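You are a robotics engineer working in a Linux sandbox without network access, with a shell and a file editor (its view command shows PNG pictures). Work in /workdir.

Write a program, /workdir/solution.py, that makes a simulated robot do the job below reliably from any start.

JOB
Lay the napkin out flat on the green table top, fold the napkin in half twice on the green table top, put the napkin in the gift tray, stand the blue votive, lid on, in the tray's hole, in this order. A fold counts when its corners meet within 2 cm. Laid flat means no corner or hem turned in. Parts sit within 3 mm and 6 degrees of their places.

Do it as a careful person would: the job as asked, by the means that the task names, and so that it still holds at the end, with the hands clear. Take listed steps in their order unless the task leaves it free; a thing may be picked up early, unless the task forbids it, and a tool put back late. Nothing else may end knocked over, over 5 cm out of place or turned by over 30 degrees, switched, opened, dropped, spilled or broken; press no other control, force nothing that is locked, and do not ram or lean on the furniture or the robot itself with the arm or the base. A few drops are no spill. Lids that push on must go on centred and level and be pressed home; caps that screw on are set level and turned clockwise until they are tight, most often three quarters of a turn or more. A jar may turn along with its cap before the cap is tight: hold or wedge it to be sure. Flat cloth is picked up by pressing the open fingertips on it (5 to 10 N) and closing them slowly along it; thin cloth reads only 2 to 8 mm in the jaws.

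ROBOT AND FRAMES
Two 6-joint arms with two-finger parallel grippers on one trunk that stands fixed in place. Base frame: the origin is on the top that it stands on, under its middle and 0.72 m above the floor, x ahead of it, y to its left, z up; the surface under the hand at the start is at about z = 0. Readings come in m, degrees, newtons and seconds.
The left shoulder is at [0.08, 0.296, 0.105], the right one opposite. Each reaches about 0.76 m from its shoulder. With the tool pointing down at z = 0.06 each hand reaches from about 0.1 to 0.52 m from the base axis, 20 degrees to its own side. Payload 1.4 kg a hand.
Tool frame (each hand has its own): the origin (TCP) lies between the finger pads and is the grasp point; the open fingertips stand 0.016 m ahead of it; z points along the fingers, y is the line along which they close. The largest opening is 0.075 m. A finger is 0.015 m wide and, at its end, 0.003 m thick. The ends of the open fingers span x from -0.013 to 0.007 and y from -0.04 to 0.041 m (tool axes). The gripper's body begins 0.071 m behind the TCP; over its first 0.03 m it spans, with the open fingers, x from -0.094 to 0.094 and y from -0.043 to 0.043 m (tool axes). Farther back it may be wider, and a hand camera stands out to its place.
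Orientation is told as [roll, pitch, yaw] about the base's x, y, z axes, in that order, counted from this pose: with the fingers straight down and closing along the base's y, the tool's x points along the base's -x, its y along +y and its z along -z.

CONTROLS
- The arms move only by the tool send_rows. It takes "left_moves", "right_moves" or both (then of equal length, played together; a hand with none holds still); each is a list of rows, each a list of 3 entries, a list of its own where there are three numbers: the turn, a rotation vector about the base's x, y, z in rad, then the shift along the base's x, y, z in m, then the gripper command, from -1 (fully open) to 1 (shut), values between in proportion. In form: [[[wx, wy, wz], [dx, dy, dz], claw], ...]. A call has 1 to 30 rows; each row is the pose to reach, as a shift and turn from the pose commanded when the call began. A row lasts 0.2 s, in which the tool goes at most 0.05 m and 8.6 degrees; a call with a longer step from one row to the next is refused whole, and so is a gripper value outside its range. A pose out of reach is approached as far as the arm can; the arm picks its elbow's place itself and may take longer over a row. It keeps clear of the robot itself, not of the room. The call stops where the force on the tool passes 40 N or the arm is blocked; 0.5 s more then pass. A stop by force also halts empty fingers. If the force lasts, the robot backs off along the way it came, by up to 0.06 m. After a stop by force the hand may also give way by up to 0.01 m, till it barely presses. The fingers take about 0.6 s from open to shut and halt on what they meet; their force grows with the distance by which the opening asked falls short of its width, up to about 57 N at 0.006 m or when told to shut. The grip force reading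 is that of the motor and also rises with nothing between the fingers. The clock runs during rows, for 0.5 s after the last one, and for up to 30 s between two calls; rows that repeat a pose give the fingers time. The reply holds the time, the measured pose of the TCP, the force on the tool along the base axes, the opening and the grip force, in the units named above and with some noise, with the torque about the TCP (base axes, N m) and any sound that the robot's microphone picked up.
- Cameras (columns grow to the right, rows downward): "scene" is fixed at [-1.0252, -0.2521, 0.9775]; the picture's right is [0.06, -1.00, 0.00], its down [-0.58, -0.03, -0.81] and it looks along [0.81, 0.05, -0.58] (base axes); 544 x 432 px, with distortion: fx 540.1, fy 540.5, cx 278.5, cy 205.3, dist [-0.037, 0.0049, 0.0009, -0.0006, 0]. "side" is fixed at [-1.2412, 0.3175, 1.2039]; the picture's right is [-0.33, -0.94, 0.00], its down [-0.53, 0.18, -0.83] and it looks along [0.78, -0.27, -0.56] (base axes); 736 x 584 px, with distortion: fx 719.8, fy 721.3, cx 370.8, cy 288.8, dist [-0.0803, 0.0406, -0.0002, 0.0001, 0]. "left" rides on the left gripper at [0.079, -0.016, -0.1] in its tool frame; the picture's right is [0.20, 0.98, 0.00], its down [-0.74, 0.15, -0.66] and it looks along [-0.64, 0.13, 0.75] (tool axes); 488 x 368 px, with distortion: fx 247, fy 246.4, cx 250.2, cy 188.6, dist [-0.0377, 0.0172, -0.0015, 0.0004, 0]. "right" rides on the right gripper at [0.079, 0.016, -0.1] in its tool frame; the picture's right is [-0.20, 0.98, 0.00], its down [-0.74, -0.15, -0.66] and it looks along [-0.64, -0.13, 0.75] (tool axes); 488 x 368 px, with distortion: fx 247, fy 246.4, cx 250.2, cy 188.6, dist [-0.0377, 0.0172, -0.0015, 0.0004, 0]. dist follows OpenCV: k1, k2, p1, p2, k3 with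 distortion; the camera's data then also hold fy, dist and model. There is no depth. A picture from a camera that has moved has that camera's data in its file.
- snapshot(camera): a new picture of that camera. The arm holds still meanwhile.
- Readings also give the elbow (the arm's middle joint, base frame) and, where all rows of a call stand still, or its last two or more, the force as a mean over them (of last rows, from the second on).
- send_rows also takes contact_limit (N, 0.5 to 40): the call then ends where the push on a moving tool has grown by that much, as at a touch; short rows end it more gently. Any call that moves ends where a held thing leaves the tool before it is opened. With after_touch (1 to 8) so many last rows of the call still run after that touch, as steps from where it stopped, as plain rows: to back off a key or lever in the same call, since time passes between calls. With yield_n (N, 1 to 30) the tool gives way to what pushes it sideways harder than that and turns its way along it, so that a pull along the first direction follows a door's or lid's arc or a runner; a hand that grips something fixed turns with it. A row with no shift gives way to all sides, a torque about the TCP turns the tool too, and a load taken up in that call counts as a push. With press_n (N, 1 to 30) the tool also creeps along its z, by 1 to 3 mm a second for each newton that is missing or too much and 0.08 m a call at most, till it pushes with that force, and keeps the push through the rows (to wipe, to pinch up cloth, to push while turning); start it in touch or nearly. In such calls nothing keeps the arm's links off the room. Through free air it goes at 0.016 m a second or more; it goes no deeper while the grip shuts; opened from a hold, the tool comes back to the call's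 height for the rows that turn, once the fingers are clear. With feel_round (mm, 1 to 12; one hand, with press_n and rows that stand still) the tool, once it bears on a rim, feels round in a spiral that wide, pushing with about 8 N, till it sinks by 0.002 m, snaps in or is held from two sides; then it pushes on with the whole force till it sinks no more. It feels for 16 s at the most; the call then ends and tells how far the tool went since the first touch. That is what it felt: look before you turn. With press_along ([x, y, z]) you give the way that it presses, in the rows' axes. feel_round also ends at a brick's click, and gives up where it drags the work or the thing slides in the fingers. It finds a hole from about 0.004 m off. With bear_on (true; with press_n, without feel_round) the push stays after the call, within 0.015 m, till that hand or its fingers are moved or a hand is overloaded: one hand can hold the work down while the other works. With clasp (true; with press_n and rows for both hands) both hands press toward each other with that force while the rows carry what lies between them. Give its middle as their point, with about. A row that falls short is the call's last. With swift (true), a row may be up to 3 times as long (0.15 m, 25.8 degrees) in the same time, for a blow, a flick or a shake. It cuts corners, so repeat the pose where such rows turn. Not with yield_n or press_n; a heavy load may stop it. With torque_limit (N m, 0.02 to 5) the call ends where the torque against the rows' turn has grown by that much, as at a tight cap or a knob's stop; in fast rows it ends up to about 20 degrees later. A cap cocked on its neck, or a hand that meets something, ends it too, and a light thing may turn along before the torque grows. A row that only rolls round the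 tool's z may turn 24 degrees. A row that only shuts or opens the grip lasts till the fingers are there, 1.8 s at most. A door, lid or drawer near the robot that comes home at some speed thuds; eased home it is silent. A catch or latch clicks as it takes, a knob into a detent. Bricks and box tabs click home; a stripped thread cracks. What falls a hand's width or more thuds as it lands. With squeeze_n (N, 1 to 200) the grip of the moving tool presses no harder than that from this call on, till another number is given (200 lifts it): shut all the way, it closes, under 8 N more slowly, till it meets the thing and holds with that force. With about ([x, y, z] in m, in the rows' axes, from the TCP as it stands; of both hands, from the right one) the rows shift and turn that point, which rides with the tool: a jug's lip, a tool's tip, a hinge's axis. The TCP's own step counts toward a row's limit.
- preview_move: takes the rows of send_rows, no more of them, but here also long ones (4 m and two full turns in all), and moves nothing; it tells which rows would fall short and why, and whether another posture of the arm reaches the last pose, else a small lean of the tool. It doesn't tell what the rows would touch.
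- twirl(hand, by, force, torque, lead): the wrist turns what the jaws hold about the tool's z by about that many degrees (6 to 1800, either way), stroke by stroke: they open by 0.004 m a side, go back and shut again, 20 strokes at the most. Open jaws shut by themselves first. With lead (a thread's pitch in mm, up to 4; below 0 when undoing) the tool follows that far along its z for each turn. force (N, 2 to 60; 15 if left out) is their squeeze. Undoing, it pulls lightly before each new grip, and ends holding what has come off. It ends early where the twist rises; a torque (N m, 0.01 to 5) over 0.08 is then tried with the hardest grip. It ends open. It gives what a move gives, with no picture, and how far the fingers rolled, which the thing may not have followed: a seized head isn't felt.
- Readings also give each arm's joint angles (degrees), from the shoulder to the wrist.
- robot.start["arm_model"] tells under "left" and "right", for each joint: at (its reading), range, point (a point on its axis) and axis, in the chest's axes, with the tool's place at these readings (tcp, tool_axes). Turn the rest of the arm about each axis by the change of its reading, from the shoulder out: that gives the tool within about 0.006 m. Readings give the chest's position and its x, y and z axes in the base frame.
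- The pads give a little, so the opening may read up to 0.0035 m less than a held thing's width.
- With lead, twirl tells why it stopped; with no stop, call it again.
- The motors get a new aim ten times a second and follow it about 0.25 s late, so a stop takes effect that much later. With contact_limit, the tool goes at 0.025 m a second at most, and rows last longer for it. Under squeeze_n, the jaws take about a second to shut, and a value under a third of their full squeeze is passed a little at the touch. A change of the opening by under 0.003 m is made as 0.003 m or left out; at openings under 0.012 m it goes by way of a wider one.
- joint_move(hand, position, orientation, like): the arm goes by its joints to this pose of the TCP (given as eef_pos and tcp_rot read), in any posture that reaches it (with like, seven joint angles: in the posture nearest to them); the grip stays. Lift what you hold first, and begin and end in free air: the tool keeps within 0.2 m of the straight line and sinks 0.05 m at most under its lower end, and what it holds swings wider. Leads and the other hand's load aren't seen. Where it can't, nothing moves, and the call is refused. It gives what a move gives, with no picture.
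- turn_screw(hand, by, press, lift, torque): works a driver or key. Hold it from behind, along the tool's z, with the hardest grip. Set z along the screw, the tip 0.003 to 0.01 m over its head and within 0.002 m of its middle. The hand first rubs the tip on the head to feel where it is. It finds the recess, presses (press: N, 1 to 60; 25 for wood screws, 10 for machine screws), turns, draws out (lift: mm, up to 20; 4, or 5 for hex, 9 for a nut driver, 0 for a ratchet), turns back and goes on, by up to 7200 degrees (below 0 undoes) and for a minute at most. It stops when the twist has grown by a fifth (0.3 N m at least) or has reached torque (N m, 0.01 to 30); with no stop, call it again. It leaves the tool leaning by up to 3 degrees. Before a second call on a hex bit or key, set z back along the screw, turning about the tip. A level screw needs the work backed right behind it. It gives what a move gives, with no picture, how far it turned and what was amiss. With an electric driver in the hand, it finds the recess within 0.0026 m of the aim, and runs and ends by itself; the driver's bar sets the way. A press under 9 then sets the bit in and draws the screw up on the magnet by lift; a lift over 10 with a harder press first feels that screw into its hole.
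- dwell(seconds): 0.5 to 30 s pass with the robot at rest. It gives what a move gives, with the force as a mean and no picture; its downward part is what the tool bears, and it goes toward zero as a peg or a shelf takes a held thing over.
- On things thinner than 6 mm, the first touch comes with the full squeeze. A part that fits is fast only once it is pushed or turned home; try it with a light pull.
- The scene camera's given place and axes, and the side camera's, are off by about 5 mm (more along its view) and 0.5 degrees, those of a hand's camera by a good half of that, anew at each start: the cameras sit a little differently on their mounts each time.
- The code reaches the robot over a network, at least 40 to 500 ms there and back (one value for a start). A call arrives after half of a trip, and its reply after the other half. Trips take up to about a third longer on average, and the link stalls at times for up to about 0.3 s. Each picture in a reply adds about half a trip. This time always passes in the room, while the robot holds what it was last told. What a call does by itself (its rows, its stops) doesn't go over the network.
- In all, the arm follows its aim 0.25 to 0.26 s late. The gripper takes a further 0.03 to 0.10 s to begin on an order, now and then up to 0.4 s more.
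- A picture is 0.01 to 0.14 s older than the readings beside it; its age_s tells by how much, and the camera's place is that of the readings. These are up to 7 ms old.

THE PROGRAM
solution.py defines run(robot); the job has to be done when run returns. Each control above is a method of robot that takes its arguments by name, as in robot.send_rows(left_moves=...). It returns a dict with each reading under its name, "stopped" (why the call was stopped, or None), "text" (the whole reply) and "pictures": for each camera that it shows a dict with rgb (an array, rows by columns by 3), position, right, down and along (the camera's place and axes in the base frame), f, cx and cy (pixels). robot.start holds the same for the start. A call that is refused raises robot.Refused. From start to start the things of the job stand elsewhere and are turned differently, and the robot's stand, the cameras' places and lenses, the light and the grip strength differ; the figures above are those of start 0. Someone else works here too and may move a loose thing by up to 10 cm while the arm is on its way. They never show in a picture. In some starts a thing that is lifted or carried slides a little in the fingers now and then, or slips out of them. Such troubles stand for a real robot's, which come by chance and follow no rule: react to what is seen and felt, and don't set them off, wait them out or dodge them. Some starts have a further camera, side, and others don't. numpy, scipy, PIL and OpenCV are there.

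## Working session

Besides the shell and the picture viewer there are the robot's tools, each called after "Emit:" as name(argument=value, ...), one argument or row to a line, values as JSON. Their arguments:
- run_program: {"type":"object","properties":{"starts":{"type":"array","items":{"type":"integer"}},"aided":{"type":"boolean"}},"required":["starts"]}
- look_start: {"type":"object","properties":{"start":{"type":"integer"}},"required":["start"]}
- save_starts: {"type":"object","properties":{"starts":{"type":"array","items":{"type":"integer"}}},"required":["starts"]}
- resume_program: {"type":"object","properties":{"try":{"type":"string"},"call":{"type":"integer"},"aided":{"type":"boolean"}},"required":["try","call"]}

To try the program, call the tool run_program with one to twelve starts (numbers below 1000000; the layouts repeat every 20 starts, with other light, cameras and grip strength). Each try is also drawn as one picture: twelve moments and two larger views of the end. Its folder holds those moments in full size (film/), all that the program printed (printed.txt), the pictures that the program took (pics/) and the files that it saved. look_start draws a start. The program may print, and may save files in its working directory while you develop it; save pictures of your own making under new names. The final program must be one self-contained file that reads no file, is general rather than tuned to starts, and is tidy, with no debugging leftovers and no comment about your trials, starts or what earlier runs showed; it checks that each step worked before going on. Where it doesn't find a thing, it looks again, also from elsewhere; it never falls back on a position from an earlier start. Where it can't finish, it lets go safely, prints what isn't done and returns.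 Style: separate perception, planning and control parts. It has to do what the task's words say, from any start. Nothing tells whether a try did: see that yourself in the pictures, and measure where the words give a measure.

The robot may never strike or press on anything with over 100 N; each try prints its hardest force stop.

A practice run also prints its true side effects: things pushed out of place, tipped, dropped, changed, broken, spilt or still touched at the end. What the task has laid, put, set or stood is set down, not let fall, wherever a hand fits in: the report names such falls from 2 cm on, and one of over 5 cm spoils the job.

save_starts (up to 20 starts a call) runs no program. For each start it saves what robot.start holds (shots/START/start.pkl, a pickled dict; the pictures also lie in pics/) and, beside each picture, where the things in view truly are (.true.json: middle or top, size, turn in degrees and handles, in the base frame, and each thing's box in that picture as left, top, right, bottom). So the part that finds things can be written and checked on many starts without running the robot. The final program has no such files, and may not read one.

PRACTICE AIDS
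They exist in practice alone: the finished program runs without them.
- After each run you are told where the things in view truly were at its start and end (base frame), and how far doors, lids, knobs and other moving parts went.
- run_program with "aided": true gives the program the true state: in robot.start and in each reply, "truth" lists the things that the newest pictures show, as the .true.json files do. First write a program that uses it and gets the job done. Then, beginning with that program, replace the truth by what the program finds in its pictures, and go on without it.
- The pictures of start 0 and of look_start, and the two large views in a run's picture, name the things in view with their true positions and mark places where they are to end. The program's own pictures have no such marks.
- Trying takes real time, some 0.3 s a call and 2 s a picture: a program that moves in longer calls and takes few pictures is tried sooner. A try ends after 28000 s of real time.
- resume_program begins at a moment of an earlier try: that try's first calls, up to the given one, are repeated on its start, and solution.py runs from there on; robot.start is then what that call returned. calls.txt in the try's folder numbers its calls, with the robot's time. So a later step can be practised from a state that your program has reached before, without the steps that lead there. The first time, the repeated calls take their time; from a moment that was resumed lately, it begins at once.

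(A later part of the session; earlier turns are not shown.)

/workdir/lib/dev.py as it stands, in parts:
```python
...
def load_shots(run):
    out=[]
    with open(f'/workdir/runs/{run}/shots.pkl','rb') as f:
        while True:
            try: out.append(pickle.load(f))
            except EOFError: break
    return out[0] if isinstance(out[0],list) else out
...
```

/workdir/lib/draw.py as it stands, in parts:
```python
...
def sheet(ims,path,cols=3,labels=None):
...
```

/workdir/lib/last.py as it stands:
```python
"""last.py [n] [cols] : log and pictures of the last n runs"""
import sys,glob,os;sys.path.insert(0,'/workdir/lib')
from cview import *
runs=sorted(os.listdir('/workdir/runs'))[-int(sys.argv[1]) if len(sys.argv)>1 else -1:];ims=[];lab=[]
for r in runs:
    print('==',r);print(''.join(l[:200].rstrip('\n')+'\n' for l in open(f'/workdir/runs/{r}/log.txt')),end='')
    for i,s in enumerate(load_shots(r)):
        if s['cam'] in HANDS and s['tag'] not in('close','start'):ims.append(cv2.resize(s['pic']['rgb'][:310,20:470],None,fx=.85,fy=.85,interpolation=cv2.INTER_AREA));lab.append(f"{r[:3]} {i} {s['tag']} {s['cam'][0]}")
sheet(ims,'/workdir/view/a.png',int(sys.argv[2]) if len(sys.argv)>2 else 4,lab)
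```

```bash
cd /workdir; python lib/last.py 1 5
```

```text
== 042_start4
SURVEY s0 t298 #8 views 4 area 1.01 [321, 310, 305, 314] 0.96 0.97O1:1 0.93W1:3 0.74O0:2 0.50W0:0
    true [[71, -155, 1], [72, 159, 1], [360, 163, 1], [385, -147, 4]] [314, 288, 311, 314] 438
flat? True
FOLD t298 #8
   pinch l t317 #13 [219, 143] lean -14 yaw -87 tip [222, 134, 4] 0.0016 OK
   pinch r t317 #13 [233, -132] lean -14 yaw 93 tip [230, -126, 4] 0.0016 OK
 fold done True t327 #17
SURVEY s1 t337 #22 views 3 area 0.53 [162, 324, 158, 324] 0.5 0.98O1:- 0.89O0:2 0.84W0:- 0.58W1:0
    true [[348, -151, 3], [246, 145, 1], [246, 150, 1], [349, -145, 6]] [313, 5, 313, 7] 318
fold1 True [5, 6]
FOLD t337 #22
   pinch r t356 #27 [163, -45] lean 0 yaw 22 tip [163, -45, 4] 0.0016 OK
   pinch l t367 #31 [267, -4] lean 0 yaw -158 tip [269, -3, 3] 0.0026 OK
 fold done True t378 #35
SURVEY s2 t385 #38 views 2 area 0.28 [171, 173, 171, 151] 0.26 0.92W0:- 0.57O0:- 0.55O1:- 0.05W1:0
    true [[302, 87, 4], [283, 76, 1], [269, 84, 1], [285, 90, 10]] [22, 16, 19, 18] 33
fold2 True 33
   found tray t393 #41 [210, -674, 2] tip [178, -568, 217] 0.075 lid [15, -761, 15] 0 dle [12, -444, 27] 0
SURVEY s3 t419 #50 views 2 area 0.27 [170, 168, 168, 148] 0.26 0.95W0:- 0.32O1:- 0.24O0:- 0.15W1:0
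    true [[314, -116, 4], [296, -128, 1], [282, -122, 1], [297, -114, 10]] [22, 15, 19, 18] 33
DELIVER t428 #51
   pinch r t437 #55 [226, -271] lean 0 yaw -88 tip [248, -269, 3] 0.0032 OK
 deliver done True t448 #59
tray True t448 #59
in tray [[303, -649, 8], [285, -657, 6], [271, -645, 8], [297, -650, 14]] 32
   found votive t454 #63 [10, -450, 4] tip [-21, -444, 124] 0.0728 lid [15, -761, 15] 0 dle [12, -444, 27] 0
   found lid t459 #66 [11, -769, 4] tip [-61, -749, 149] 0.0728 lid [15, -761, 15] 0 dle [12, -444, 27] 0
   took t475 #72 [3, 0, 16] tip [13, -768, 20] 0.007 lid [15, -761, 15] 0 dle [12, -444, 27] 0
   lowered t483 #76 ([4, 0, 16], [9, -452, 52]) tip [8, -452, 87] 0.007 lid [11, -445, 81] 1 dle [12, -444, 27] 0
   seated t506 #79 (False, 0) tip [9, -452, 69] 0.007 lid [11, -445, 81] 1 dle [12, -444, 27] 0
   lowered t510 #83 ([4, 0, 15], [8, -452, 53]) tip [9, -451, 88] 0.007 lid [11, -444, 82] 1 dle [12, -444, 27] 0
   seated t533 #86 (False, 0) tip [8, -451, 69] 0.007 lid [11, -444, 82] 1 dle [12, -444, 27] 0
   lowered t537 #90 ([4, 0, 15], [9, -452, 53]) tip [10, -452, 90] 0.007 lid [12, -445, 84] 1 dle [12, -444, 27] 0
   seated t560 #93 (False, 0) tip [10, -452, 69] 0.007 lid [12, -445, 84] 1 dle [12, -444, 27] 0
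   set back t575 #99 None tip [14, -771, 64] 0.075 lid [12, -445, 84] 1 dle [12, -444, 27] 0
   found votive t580 #101 [10, -450, 6] tip [-13, -469, 132] 0.075 lid [16, -762, 15] 0 dle [12, -445, 27] 0
   found lid t583 #103 [13, -771, 4] tip [-14, -767, 167] 0.075 lid [16, -762, 15] 0 dle [12, -445, 27] 0
   took t598 #109 [5, 0, 16] tip [13, -772, 22] 0.007 lid [16, -762, 15] 0 dle [12, -445, 27] 0
   lowered t604 #113 ([6, 0, 16], [9, -452, 54]) tip [10, -452, 90] 0.007 lid [11, -444, 82] 1 dle [12, -445, 27] 0
   seated t627 #116 (False, 0) tip [9, -452, 70] 0.007 lid [11, -444, 82] 1 dle [12, -445, 27] 0
   lowered t631 #120 ([5, 0, 16], [9, -452, 54]) tip [11, -453, 90] 0.007 lid [12, -445, 82] 1 dle [13, -444, 27] 0
   seated t654 #123 (False, 0) tip [9, -453, 70] 0.007 lid [12, -445, 82] 1 dle [13, -444, 27] 0
   lowered t658 #127 ([6, 0, 16], [9, -452, 54]) tip [11, -454, 91] 0.007 lid [12, -445, 83] 2 dle [13, -445, 27] 0
   seated t681 #130 (False, 0) tip [10, -454, 70] 0.007 lid [12, -445, 83] 2 dle [13, -445, 27] 0
   set back t696 #136 None tip [19, -771, 67] 0.075 lid [12, -445, 83] 2 dle [13, -445, 27] 0
   found votive t701 #138 [10, -451, 5] tip [-1, -461, 134] 0.075 lid [20, -761, 15] 0 dle [13, -445, 27] 0
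   found lid t704 #140 [16, -771, 4] tip [-29, -759, 145] 0.075 lid [20, -761, 15] 0 dle [13, -445, 27] 0
   took t720 #146 [6, 0, 16] tip [17, -773, 21] 0.0072 lid [20, -761, 15] 0 dle [13, -445, 27] 0
   lowered t727 #150 ([6, 0, 15], [10, -451, 53]) tip [10, -454, 89] 0.0072 lid [11, -446, 83] 1 dle [13, -445, 27] 0
   seated t750 #153 (False, 0) tip [10, -454, 69] 0.0072 lid [11, -446, 83] 1 dle [13, -445, 27] 0
   lowered t754 #157 ([6, 0, 15], [11, -452, 53]) tip [12, -453, 89] 0.0072 lid [12, -444, 83] 1 dle [13, -445, 27] 0
   seated t777 #160 (False, -1) tip [11, -454, 69] 0.0072 lid [12, -444, 83] 1 dle [13, -445, 27] 0
   lowered t781 #164 ([6, 0, 15], [11, -451, 53]) tip [13, -453, 90] 0.0072 lid [13, -445, 84] 1 dle [13, -445, 27] 0
   seated t804 #167 (False, 0) tip [13, -453, 69] 0.0072 lid [13, -445, 84] 1 dle [13, -445, 27] 0
   set back t819 #173 None tip [19, -774, 66] 0.075 lid [13, -445, 84] 1 dle [13, -445, 27] 0
   found votive t824 #175 [13, -451, 6] tip [-4, -467, 128] 0.075 lid [18, -765, 15] 0 dle [13, -446, 27] 0
   found lid t827 #177 [17, -774, 6] tip [-18, -753, 146] 0.075 lid [18, -765, 15] 0 dle [13, -446, 27] 0
   took t842 #183 [3, 0, 14] tip [17, -770, 21] 0.0072 lid [18, -765, 15] 0 dle [13, -446, 27] 0
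   lowered t848 #187 ([3, 0, 14], [11, -451, 54]) tip [11, -450, 87] 0.0072 lid [13, -444, 82] 0 dle [13, -446, 27] 0
   seated t871 #190 (False, 0) tip [10, -451, 68] 0.0072 lid [13, -444, 82] 0 dle [13, -446, 27] 0
   lowered t876 #194 ([3, 0, 14], [11, -451, 53]) tip [10, -451, 88] 0.0072 lid [12, -445, 83] 1 dle [13, -446, 27] 0
   seated t898 #197 (False, 0) tip [10, -451, 68] 0.0072 lid [12, -445, 83] 1 dle [13, -446, 27] 0
   lowered t905 #203 ([3, 0, 14], [11, -451, 54]) tip [12, -451, 88] 0.0072 lid [14, -445, 83] 1 dle [13, -446, 27] 0
   seated t928 #206 (False, 0) tip [10, -451, 68] 0.0072 lid [14, -445, 83] 1 dle [13, -446, 27] 0
   set back t943 #212 None tip [19, -773, 64] 0.075 lid [14, -445, 83] 1 dle [13, -446, 27] 0
Traceback (most recent call last):
  File "solution.py", line 14, in run
    J.put_lid_on();J.stand_votive();log('done',J.clock())
    ~~~~~~~~~~~~^^
  File "/workdir/src/p_job.py", line 126, in put_lid_on
    raise Unfinished("the lid is not on the votive")
dev.Unfinished: the lid is not on the votive
```

View /workdir/view/a.png

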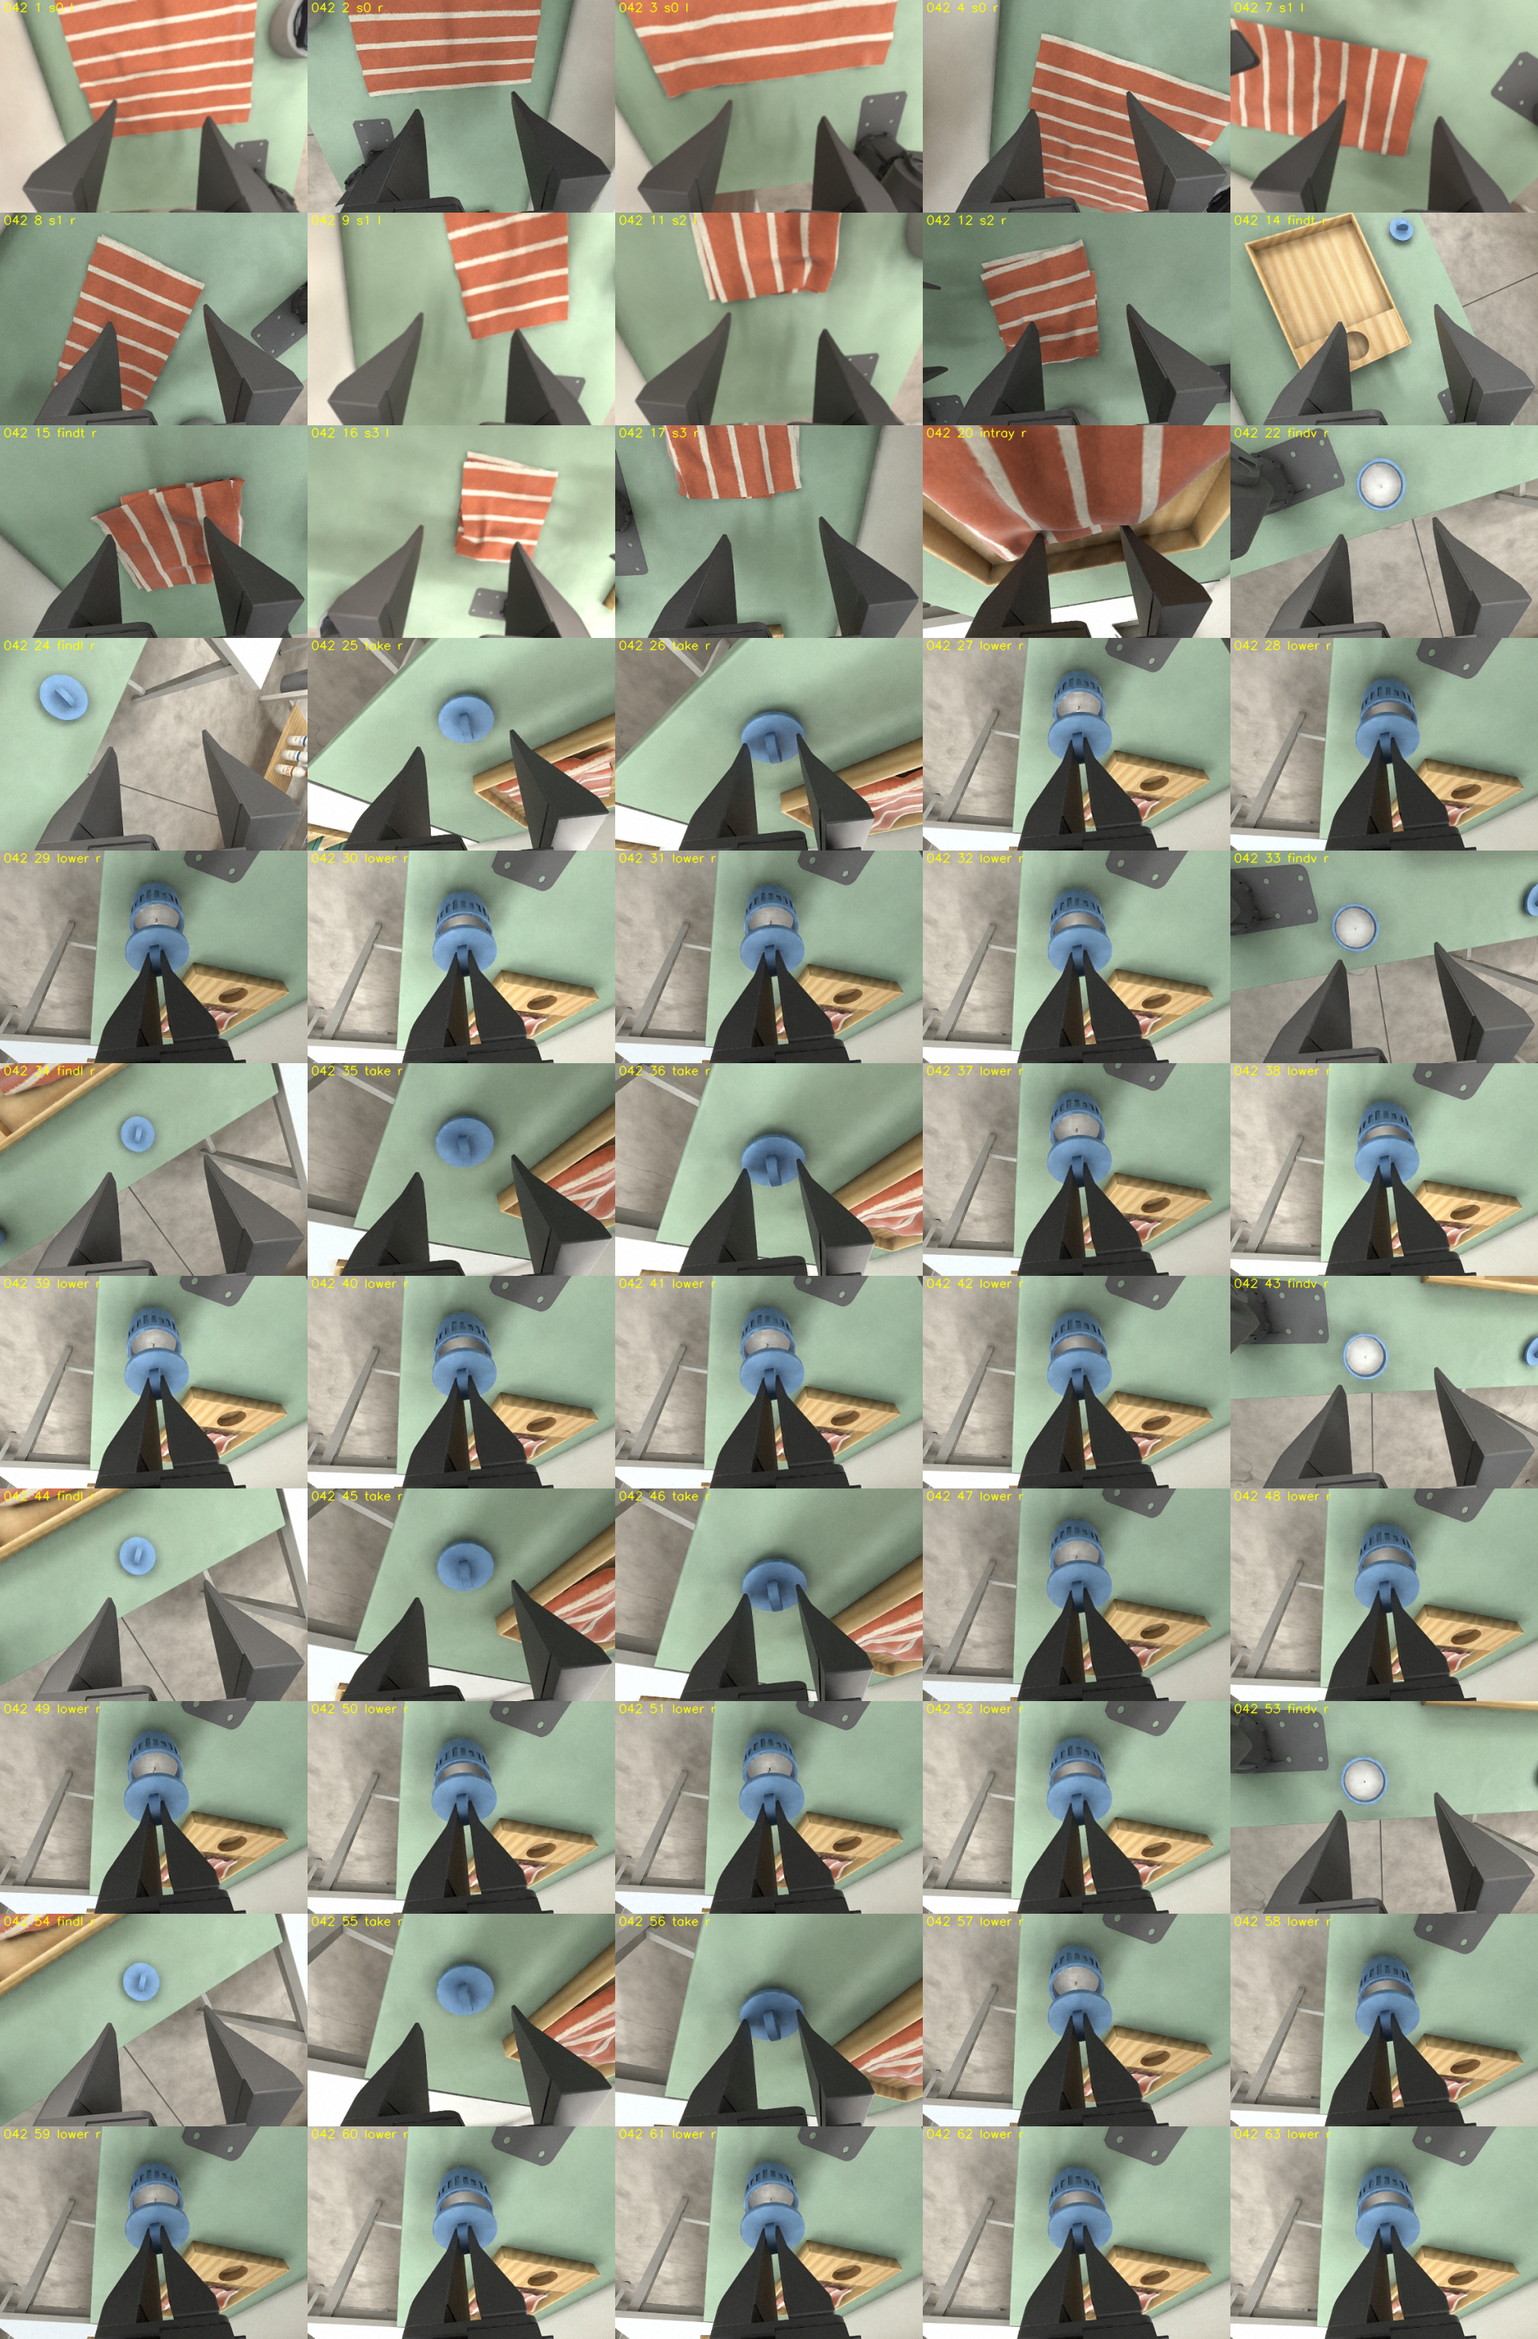

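```bash
cd /workdir
for r in 037 038 039; do echo == $r; grep -v "^   !" runs/${r}_start4/log.txt | cut -c1-190 | head -70; done; grep -h seated runs/041*/log.txt | cut -c1-120; grep -n "LID_SEAT\|^LID\|^VOTIVE\|^SHUT" -A2 src/i_things.py | head -40
```

```text
== 037
[ 0.222 -0.026] 14.501692172678585
down right 322.4 aim [ 0.167 -0.04   0.006] tip [ 0.166 -0.039  0.006] F [-0.6, 0.4, 1.5] open 0.0398 0.0 
pinched right 327.0 aim [ 0.164 -0.039  0.004] tip [ 0.164 -0.039  0.004] F [0.8, 0.0, 7.3] open 0.0016 53.1 
A room 0.040 l [0.223 0.197 0.15 ] z[ 0.035 -0.026 -0.999] q[ 43 -14 108  84  90 -66] dev57.0 r [ 0.164 -0.039  0.004] z[-0.02   0.002 -1.   ] q[ 61  14 114  52  89  47] dev1.0
TRUTH A 327.0 0.47 [[316, -166, 3], [248, 137, 1], [241, 146, 1], [327, -155, 4]]
wait room 0.141 l [0.223 0.197 0.15 ] z[ 0.036 -0.027 -0.999] q[ 43 -14 108  83  90 -66] dev64.0 r [ 0.164 -0.04   0.014] z[ 0.653  0.369 -0.662] q[ 87 -13 150  12 129  46] dev1.0
down left 335.5 aim [ 0.276 -0.012  0.006] tip [ 0.275 -0.012  0.006] F [0.5, 0.7, 0.2] open 0.0498 0.1 
pinched left 339.9 aim [ 0.278 -0.013  0.004] tip [ 0.278 -0.013  0.004] F [-1.8, 1.8, 6.5] open 0.0028 46.0 
B room 0.018 l [ 0.278 -0.013  0.004] z[ 0.04  -0.004 -0.999] q[  61   26   98   55   92 -104] dev2.0 r [ 0.164 -0.04   0.014] z[ 0.653  0.369 -0.662] q[ 87 -13 150  12 129  46] dev51.0
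TRUTH B 339.9 0.43 [[328, -142, 4], [274, 119, 1], [270, 129, 1], [335, -126, 4]]
0.05964993360742558
up room 0.030 l [ 0.271 -0.002  0.09 ] z[-0.016 -0.34  -0.94 ] q[ 54   7 104  54  78 -99] dev7.0 r [ 0.163 -0.051  0.09 ] z[ 0.609  0.278 -0.743] q[ 84 -19 131  43 125  51] dev0.0
up room 0.045 l [0.264 0.039 0.16 ] z[-0.166 -0.531 -0.831] q[ 41   1  95  69  59 -83] dev0.0 r [ 0.196 -0.059  0.16 ] z[ 0.442  0.337 -0.831] q[ 71 -17 112  56 108   8] dev0.0
top room 0.037 l [0.335 0.06  0.17 ] z[ 0.453 -0.5   -0.738] q[ 44 -11 112  36  88 -53] dev0.0 r [ 0.335 -0.06   0.17 ] z[ 0.453  0.5   -0.738] q[ 46 -13 114  37  89 -52] dev0.0
TRUTH top2 348.1 0.09 [[366, 65, 37], [321, 75, 31], [313, 69, 21], [369, 65, 57]]
end room 0.037 l [0.165 0.06  0.014] z[ 0.377 -0.5   -0.78 ] q[ 78 -20 152  12 105 -24] dev0.0 r [ 0.165 -0.06   0.014] z[ 0.377  0.5   -0.78 ] q[ 81 -21 153  13 107 -22] dev0.0
TRUTH end2 351.8 0.23 [[297, 90, 3], [293, 78, 2], [287, 86, 1], [279, 91, 11]]
TRUTH fold2 366.6 0.25 [[286, 94, 3], [283, 82, 2], [275, 90, 1], [269, 94, 10]] [18. 12. 11. 12.]
18
== 038
[ 0.222 -0.026] 14.501692172678585
down right 322.4 aim [ 0.167 -0.04   0.006] tip [ 0.166 -0.039  0.006] F [-0.6, 0.4, 1.5] open 0.0398 0.0 
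pinched right 327.0 aim [ 0.164 -0.04   0.004] tip [ 0.164 -0.04   0.004] F [-0.7, -2.4, 6.4] open 0.0016 53.2 
A room 0.040 l [0.223 0.197 0.15 ] z[ 0.035 -0.026 -0.999] q[ 43 -14 108  84  90 -66] dev57.0 r [ 0.164 -0.04   0.004] z[-0.017 -0.    -1.   ] q[ 61  14 114  52  89  47] dev1.0
wait room 0.141 l [0.223 0.197 0.15 ] z[ 0.035 -0.026 -0.999] q[ 43 -14 108  84  90 -66] dev64.0 r [ 0.164 -0.04   0.014] z[ 0.653  0.369 -0.662] q[ 86 -13 150  12 129  45] dev1.0
down left 334.7 aim [ 0.276 -0.012  0.006] tip [ 0.275 -0.012  0.007] F [1.1, -2.8, -0.2] open 0.0508 2.6 
pinched left 339.3 aim [ 0.278 -0.014  0.003] tip [ 0.278 -0.014  0.003] F [-1.4, 0.3, 7.1] open 0.0026 54.2 
B room 0.018 l [ 0.278 -0.014  0.003] z[ 0.042 -0.008 -0.999] q[  61   26   98   54   92 -104] dev3.0 r [ 0.164 -0.04   0.014] z[ 0.653  0.369 -0.662] q[ 86 -13 150  12 129  45] dev51.0
0.05976137278876491
up room 0.029 l [ 0.272 -0.002  0.09 ] z[-0.012 -0.34  -0.94 ] q[ 54   6 104  53  78 -98] dev7.0 r [ 0.163 -0.051  0.09 ] z[ 0.609  0.278 -0.743] q[ 83 -19 131  43 125  51] dev0.0
up room 0.045 l [0.262 0.031 0.16 ] z[-0.138 -0.539 -0.831] q[ 43   1  96  66  61 -77] dev0.0 r [ 0.198 -0.071  0.16 ] z[ 0.424  0.36  -0.831] q[ 68 -20 114  55 105   3] dev0.0
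top room 0.027 l [0.326 0.042 0.17 ] z[ 0.567 -0.366 -0.738] q[ 54  -7 108  38 104 -35] dev0.0 r [ 0.356 -0.074  0.17 ] z[ 0.508  0.557 -0.657] q[ 41 -17 123  26  85 -68] dev13.0
TRUTH top2 346.9 0.09 [[342, 59, 34], [318, 46, 23], [316, 47, 19], [343, 68, 53]]
end room 0.034 l [ 0.162 -0.002  0.014] z[ 0.349 -0.379 -0.857] q[ 79   1 131  22 106  -4] dev10.0 r [ 0.192 -0.118  0.014] z[ 0.234  0.58  -0.78 ] q[ 56 -40 162  21  83 -53] dev0.0
TRUTH fold2 363.5 0.26 [[259, 67, 3], [276, 44, 1], [257, 50, 3], [236, 76, 4]]
51
box [[200.0, -165.0], [343.0, -80.0], [247.0, 82.0], [103.0, -3.0]] 0.63 [189. 167. 189. 167.]
yaw -59.33106138125687 [ 0.27  -0.107]
down right 374.6 aim [ 0.241 -0.124  0.006] tip [ 0.245 -0.125  0.003] F [-0.3, 1.2, 1.5] open 0.0656 0.1 
pinched right 377.9 aim [ 0.266 -0.106  0.001] tip [ 0.266 -0.106  0.001] F [-0.8, -2.7, 9.6] open 0.0 41.3 
TRUTH C 377.9 0.26 [[259, 66, 3], [276, 43, 1], [257, 50, 2], [236, 76, 4]]
C room 0.315 l [0.205 0.425 0.16 ] z[ 0.06   0.05  -0.997] q[-38 -10 102  84  90   3] dev r [ 0.266 -0.106  0.002] z[ 0.013 -0.004 -1.   ] q[ 35   7 123  50  91  95] dev
TRUTH D 382.5 0.26 [[259, 67, 3], [276, 43, 1], [257, 50, 2], [236, 76, 4]]
52
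TRUTH E 387.2 0.26 [[259, 67, 3], [276, 43, 1], [257, 50, 2], [236, 76, 4]]
52
E room 0.598 l [0.204 0.424 0.16 ] z[ 0.06   0.049 -0.997] q[-38 -10 102  84  90   3] dev r [ 0.22  -0.778  0.017] z[ 0.049 -0.143 -0.989] q[-73  62  32  78  90  18] dev
released right 393.5 aim [ 0.203 -0.782  0.064] tip [ 0.193 -0.78   0.061] F [-2.3, 7.7, -2.8] open 0.0702 0.0 
TRUTH tray 396.7 0.26 [[259, 67, 3], [276, 43, 1], [257, 50, 2], [236, 76, 4]]
52
== 039
 hang [[25, 12, 34], [-1, 5, 23], [-3, 6, 19], [28, 19, 53]] top-bottom [29. 10.] spread 34 room 0.032
A [[132, 27, 3], [136, 8, 1], [126, 20, 2], [118, 28, 6]] top-bottom [-6. 13.] spread 26 room 0.034
 hang [[22, 16, 41], [8, 12, 32], [6, 12, 28], [27, 18, 58]] top-bottom [17.  5.] spread 22 room 0.037
B [[130, 28, 4], [131, 18, 1], [128, 24, 2], [115, 33, 6]] top-bottom [-7.  9.] spread 22 room 0.037
 hang [[22, 13, 41], [2, 12, 31], [0, 10, 26], [23, 26, 61]] top-bottom [21.  8.] spread 28 room 0.045
tight [[134, 23, 3], [134, 11, 2], [131, 16, 2], [110, 44, 3]] top-bottom [-10.  20.] spread 41 room 0.045
 hang [[20, 11, 38], [2, 11, 28], [1, 9, 23], [22, 35, 61]] top-bottom [19. 13.] spread 33 room 0.011
ap22 [[131, 25, 4], [136, 17, 1], [131, 22, 1], [110, 46, 3]] top-bottom [-13.  16.] spread 39 room 0.008
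 hang [[25, 13, 39], [7, 14, 30], [5, 10, 24], [25, 36, 62]] top-bottom [19. 13.] spread 33 room 0.019
tilt up [[130, 20, 4], [129, 15, 1], [125, 19, 1], [108, 43, 3]] top-bottom [-8. 14.] spread 35 room 0.013
 hang [[21, 11, 37], [2, 16, 28], [0, 13, 22], [24, 34, 60]] top-bottom [21.  8.] spread 32 room 0.019
shallow [[133, 23, 5], [134, 16, 1], [130, 22, 1], [109, 44, 4]] top-bottom [-11.  14.] spread 38 room 0.008
 hang [[24, 13, 41], [11, 17, 33], [8, 12, 26], [28, 30, 63]] top-bottom [16.  7.] spread 27 room 0.027
A again [[132, 27, 5], [128, 23, 2], [126, 27, 1], [108, 47, 4]] top-bottom [-7. 12.] spread 32 room 0.034
open [[144, 27, 4], [140, 23, 2], [138, 28, 1], [121, 48, 3]] top-bottom [-6. 12.] spread 31 room 0.029
away [[154, -2, 4], [150, -6, 2], [148, -1, 1], [133, 19, 3]] top-bottom [-5. 12.] spread 30 room 0.075
seated 38.3 (np.True_, array([-0.001,  0.002, -0.004])) tip [ 0.039 -0.546  0.068] open 0.0071 lid [0.036, -0.535, 0.063
seated 93.9 (np.False_, array([0.   , 0.   , 0.003])) tip [ 0.211 -0.571  0.037] open 0.0525 lid [0.212, -0.571, 0.069] 
seated 39.0 (np.True_, array([-0.002,  0.001, -0.004])) tip [ 0.015 -0.463  0.062] open 0.0073 lid [0.013, -0.456, 0.063
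seated 91.7 (np.True_, array([ 0.   ,  0.001, -0.   ])) tip [ 0.211 -0.572  0.035] open 0.0532 lid [0.208, -0.566, 0.068
seated 33.5 (np.True_, array([ 0.001,  0.   , -0.006])) tip [ 0.038 -0.603  0.068] open 0.0071 lid [0.039, -0.599, 0.063
seated 79.9 (np.True_, array([-0.   ,  0.001,  0.001])) tip [ 0.209 -0.568  0.038] open 0.0524 lid [0.211, -0.569, 0.069
seated 37.1 (np.True_, array([-0.002, -0.   , -0.005])) tip [ 0.032 -0.673  0.065] open 0.0072 lid [0.029, -0.663, 0.063
seated 74.5 (np.True_, array([-0., -0., -0.])) tip [ 0.212 -0.572  0.037] open 0.0528 lid [0.21, -0.568, 0.068] 0 dle [0
seated 35.8 (np.True_, array([-0.   , -0.004, -0.001])) tip [ 0.026 -0.61   0.068] open 0.007 lid [0.023, -0.605, 0.066]
seated 83.8 (np.True_, array([-0.001,  0.001,  0.001])) tip [ 0.211 -0.569  0.035] open 0.0526 lid [0.21, -0.57, 0.069] 
seated 81.5 (np.True_, array([ 0.   , -0.001, -0.005])) tip [ 0.051 -0.543  0.062] open 0.0072 lid [0.05, -0.542, 0.063]
seated 132.4 (np.True_, array([-0.002,  0.002, -0.   ])) tip [ 0.21  -0.566  0.033] open 0.0528 lid [0.209, -0.567, 0.06
seated 33.4 (np.True_, array([-0.002,  0.002, -0.003])) tip [ 0.013 -0.519  0.067] open 0.007 lid [0.015, -0.523, 0.063]
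seated 86.0 (np.True_, array([-0.   , -0.   , -0.001])) tip [ 0.207 -0.565  0.034] open 0.0525 lid [0.21, -0.568, 0.068]
6:VOTIVE_RADIUS, VOTIVE_HEIGHT, LID_SEAT = 0.027, 0.054, 0.048      # the lid's underside stands at LID_SEAT
7-FIN_RADIUS, FIN_THICKNESS, FIN_MIDDLE = 0.012, 0.0076, 0.018
8-TRAY_SIZE, TRAY_FLOOR = np.array([0.29, 0.21, 0.028]), 0.005      # the tray's x points to the end with the hole
--
12:VOTIVE = rings([(0.017, 0.0), (0.0225, 0.005), (VOTIVE_RADIUS, 0.019), (VOTIVE_RADIUS, VOTIVE_HEIGHT)])
13:LID = rings([(VOTIVE_RADIUS, 0.007), (VOTIVE_RADIUS, 0.011)])
14:SHUT_VOTIVE = np.vstack([VOTIVE, LID + UP * (LID_SEAT - 0.001)])
15-HOLE = rings([(HOLE_RADIUS, 0.0)])
16-TRAY = np.array(list(itertools.product((-0.5, 0.5), (-0.5, 0.5), (0.0, 1.0)))) * TRAY_SIZE
```

```bash
cd /workdir; cat > /tmp/w/z.py <<'E'
import sys;sys.path.insert(0,'/workdir/lib')
from cview import *
S=load_shots('042_start4')
ims=[cv2.resize(S[i]['pic']['rgb'][y0:y0+200,x0:x0+240],None,fx=2.6,fy=2.6,interpolation=cv2.INTER_CUBIC) for i,x0,y0 in((11,120,0),(12,80,20),(15,120,50),(16,190,20))]
sheet(ims,'/workdir/view/a.png',2,['11','12','15','16'])
E
python /tmp/w/z.py; sed -n 125,160p runs/042_start4/calls.txt | cut -c1-100
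```

```text
125 290.6 s send_rows
126 291.1 s snapshot
127 298.0 s send_rows
128 298.5 s snapshot
129 304.2 s send_rows
130 304.7 s snapshot
131 305.7 s snapshot
132 308.1 s send_rows
133 317.0 s send_rows
134 320.8 s send_rows
135 323.9 s send_rows
136 325.7 s send_rows
137 327.1 s send_rows
138 331.4 s send_rows
139 331.9 s snapshot
140 332.7 s snapshot
141 336.7 s send_rows
142 337.2 s snapshot
143 344.1 s send_rows
144 348.5 s send_rows
145 349.1 s snapshot
146 351.5 s send_rows
147 355.5 s send_rows
148 357.9 s send_rows
149 360.5 s send_rows
150 362.5 s send_rows
151 367.1 s send_rows
152 372.0 s send_rows
153 374.9 s send_rows
154 376.6 s send_rows
155 378.0 s send_rows
156 385.4 s send_rows
157 385.9 s snapshot
158 386.8 s snapshot
159 387.9 s snapshot
160 393.0 s send_rows
```

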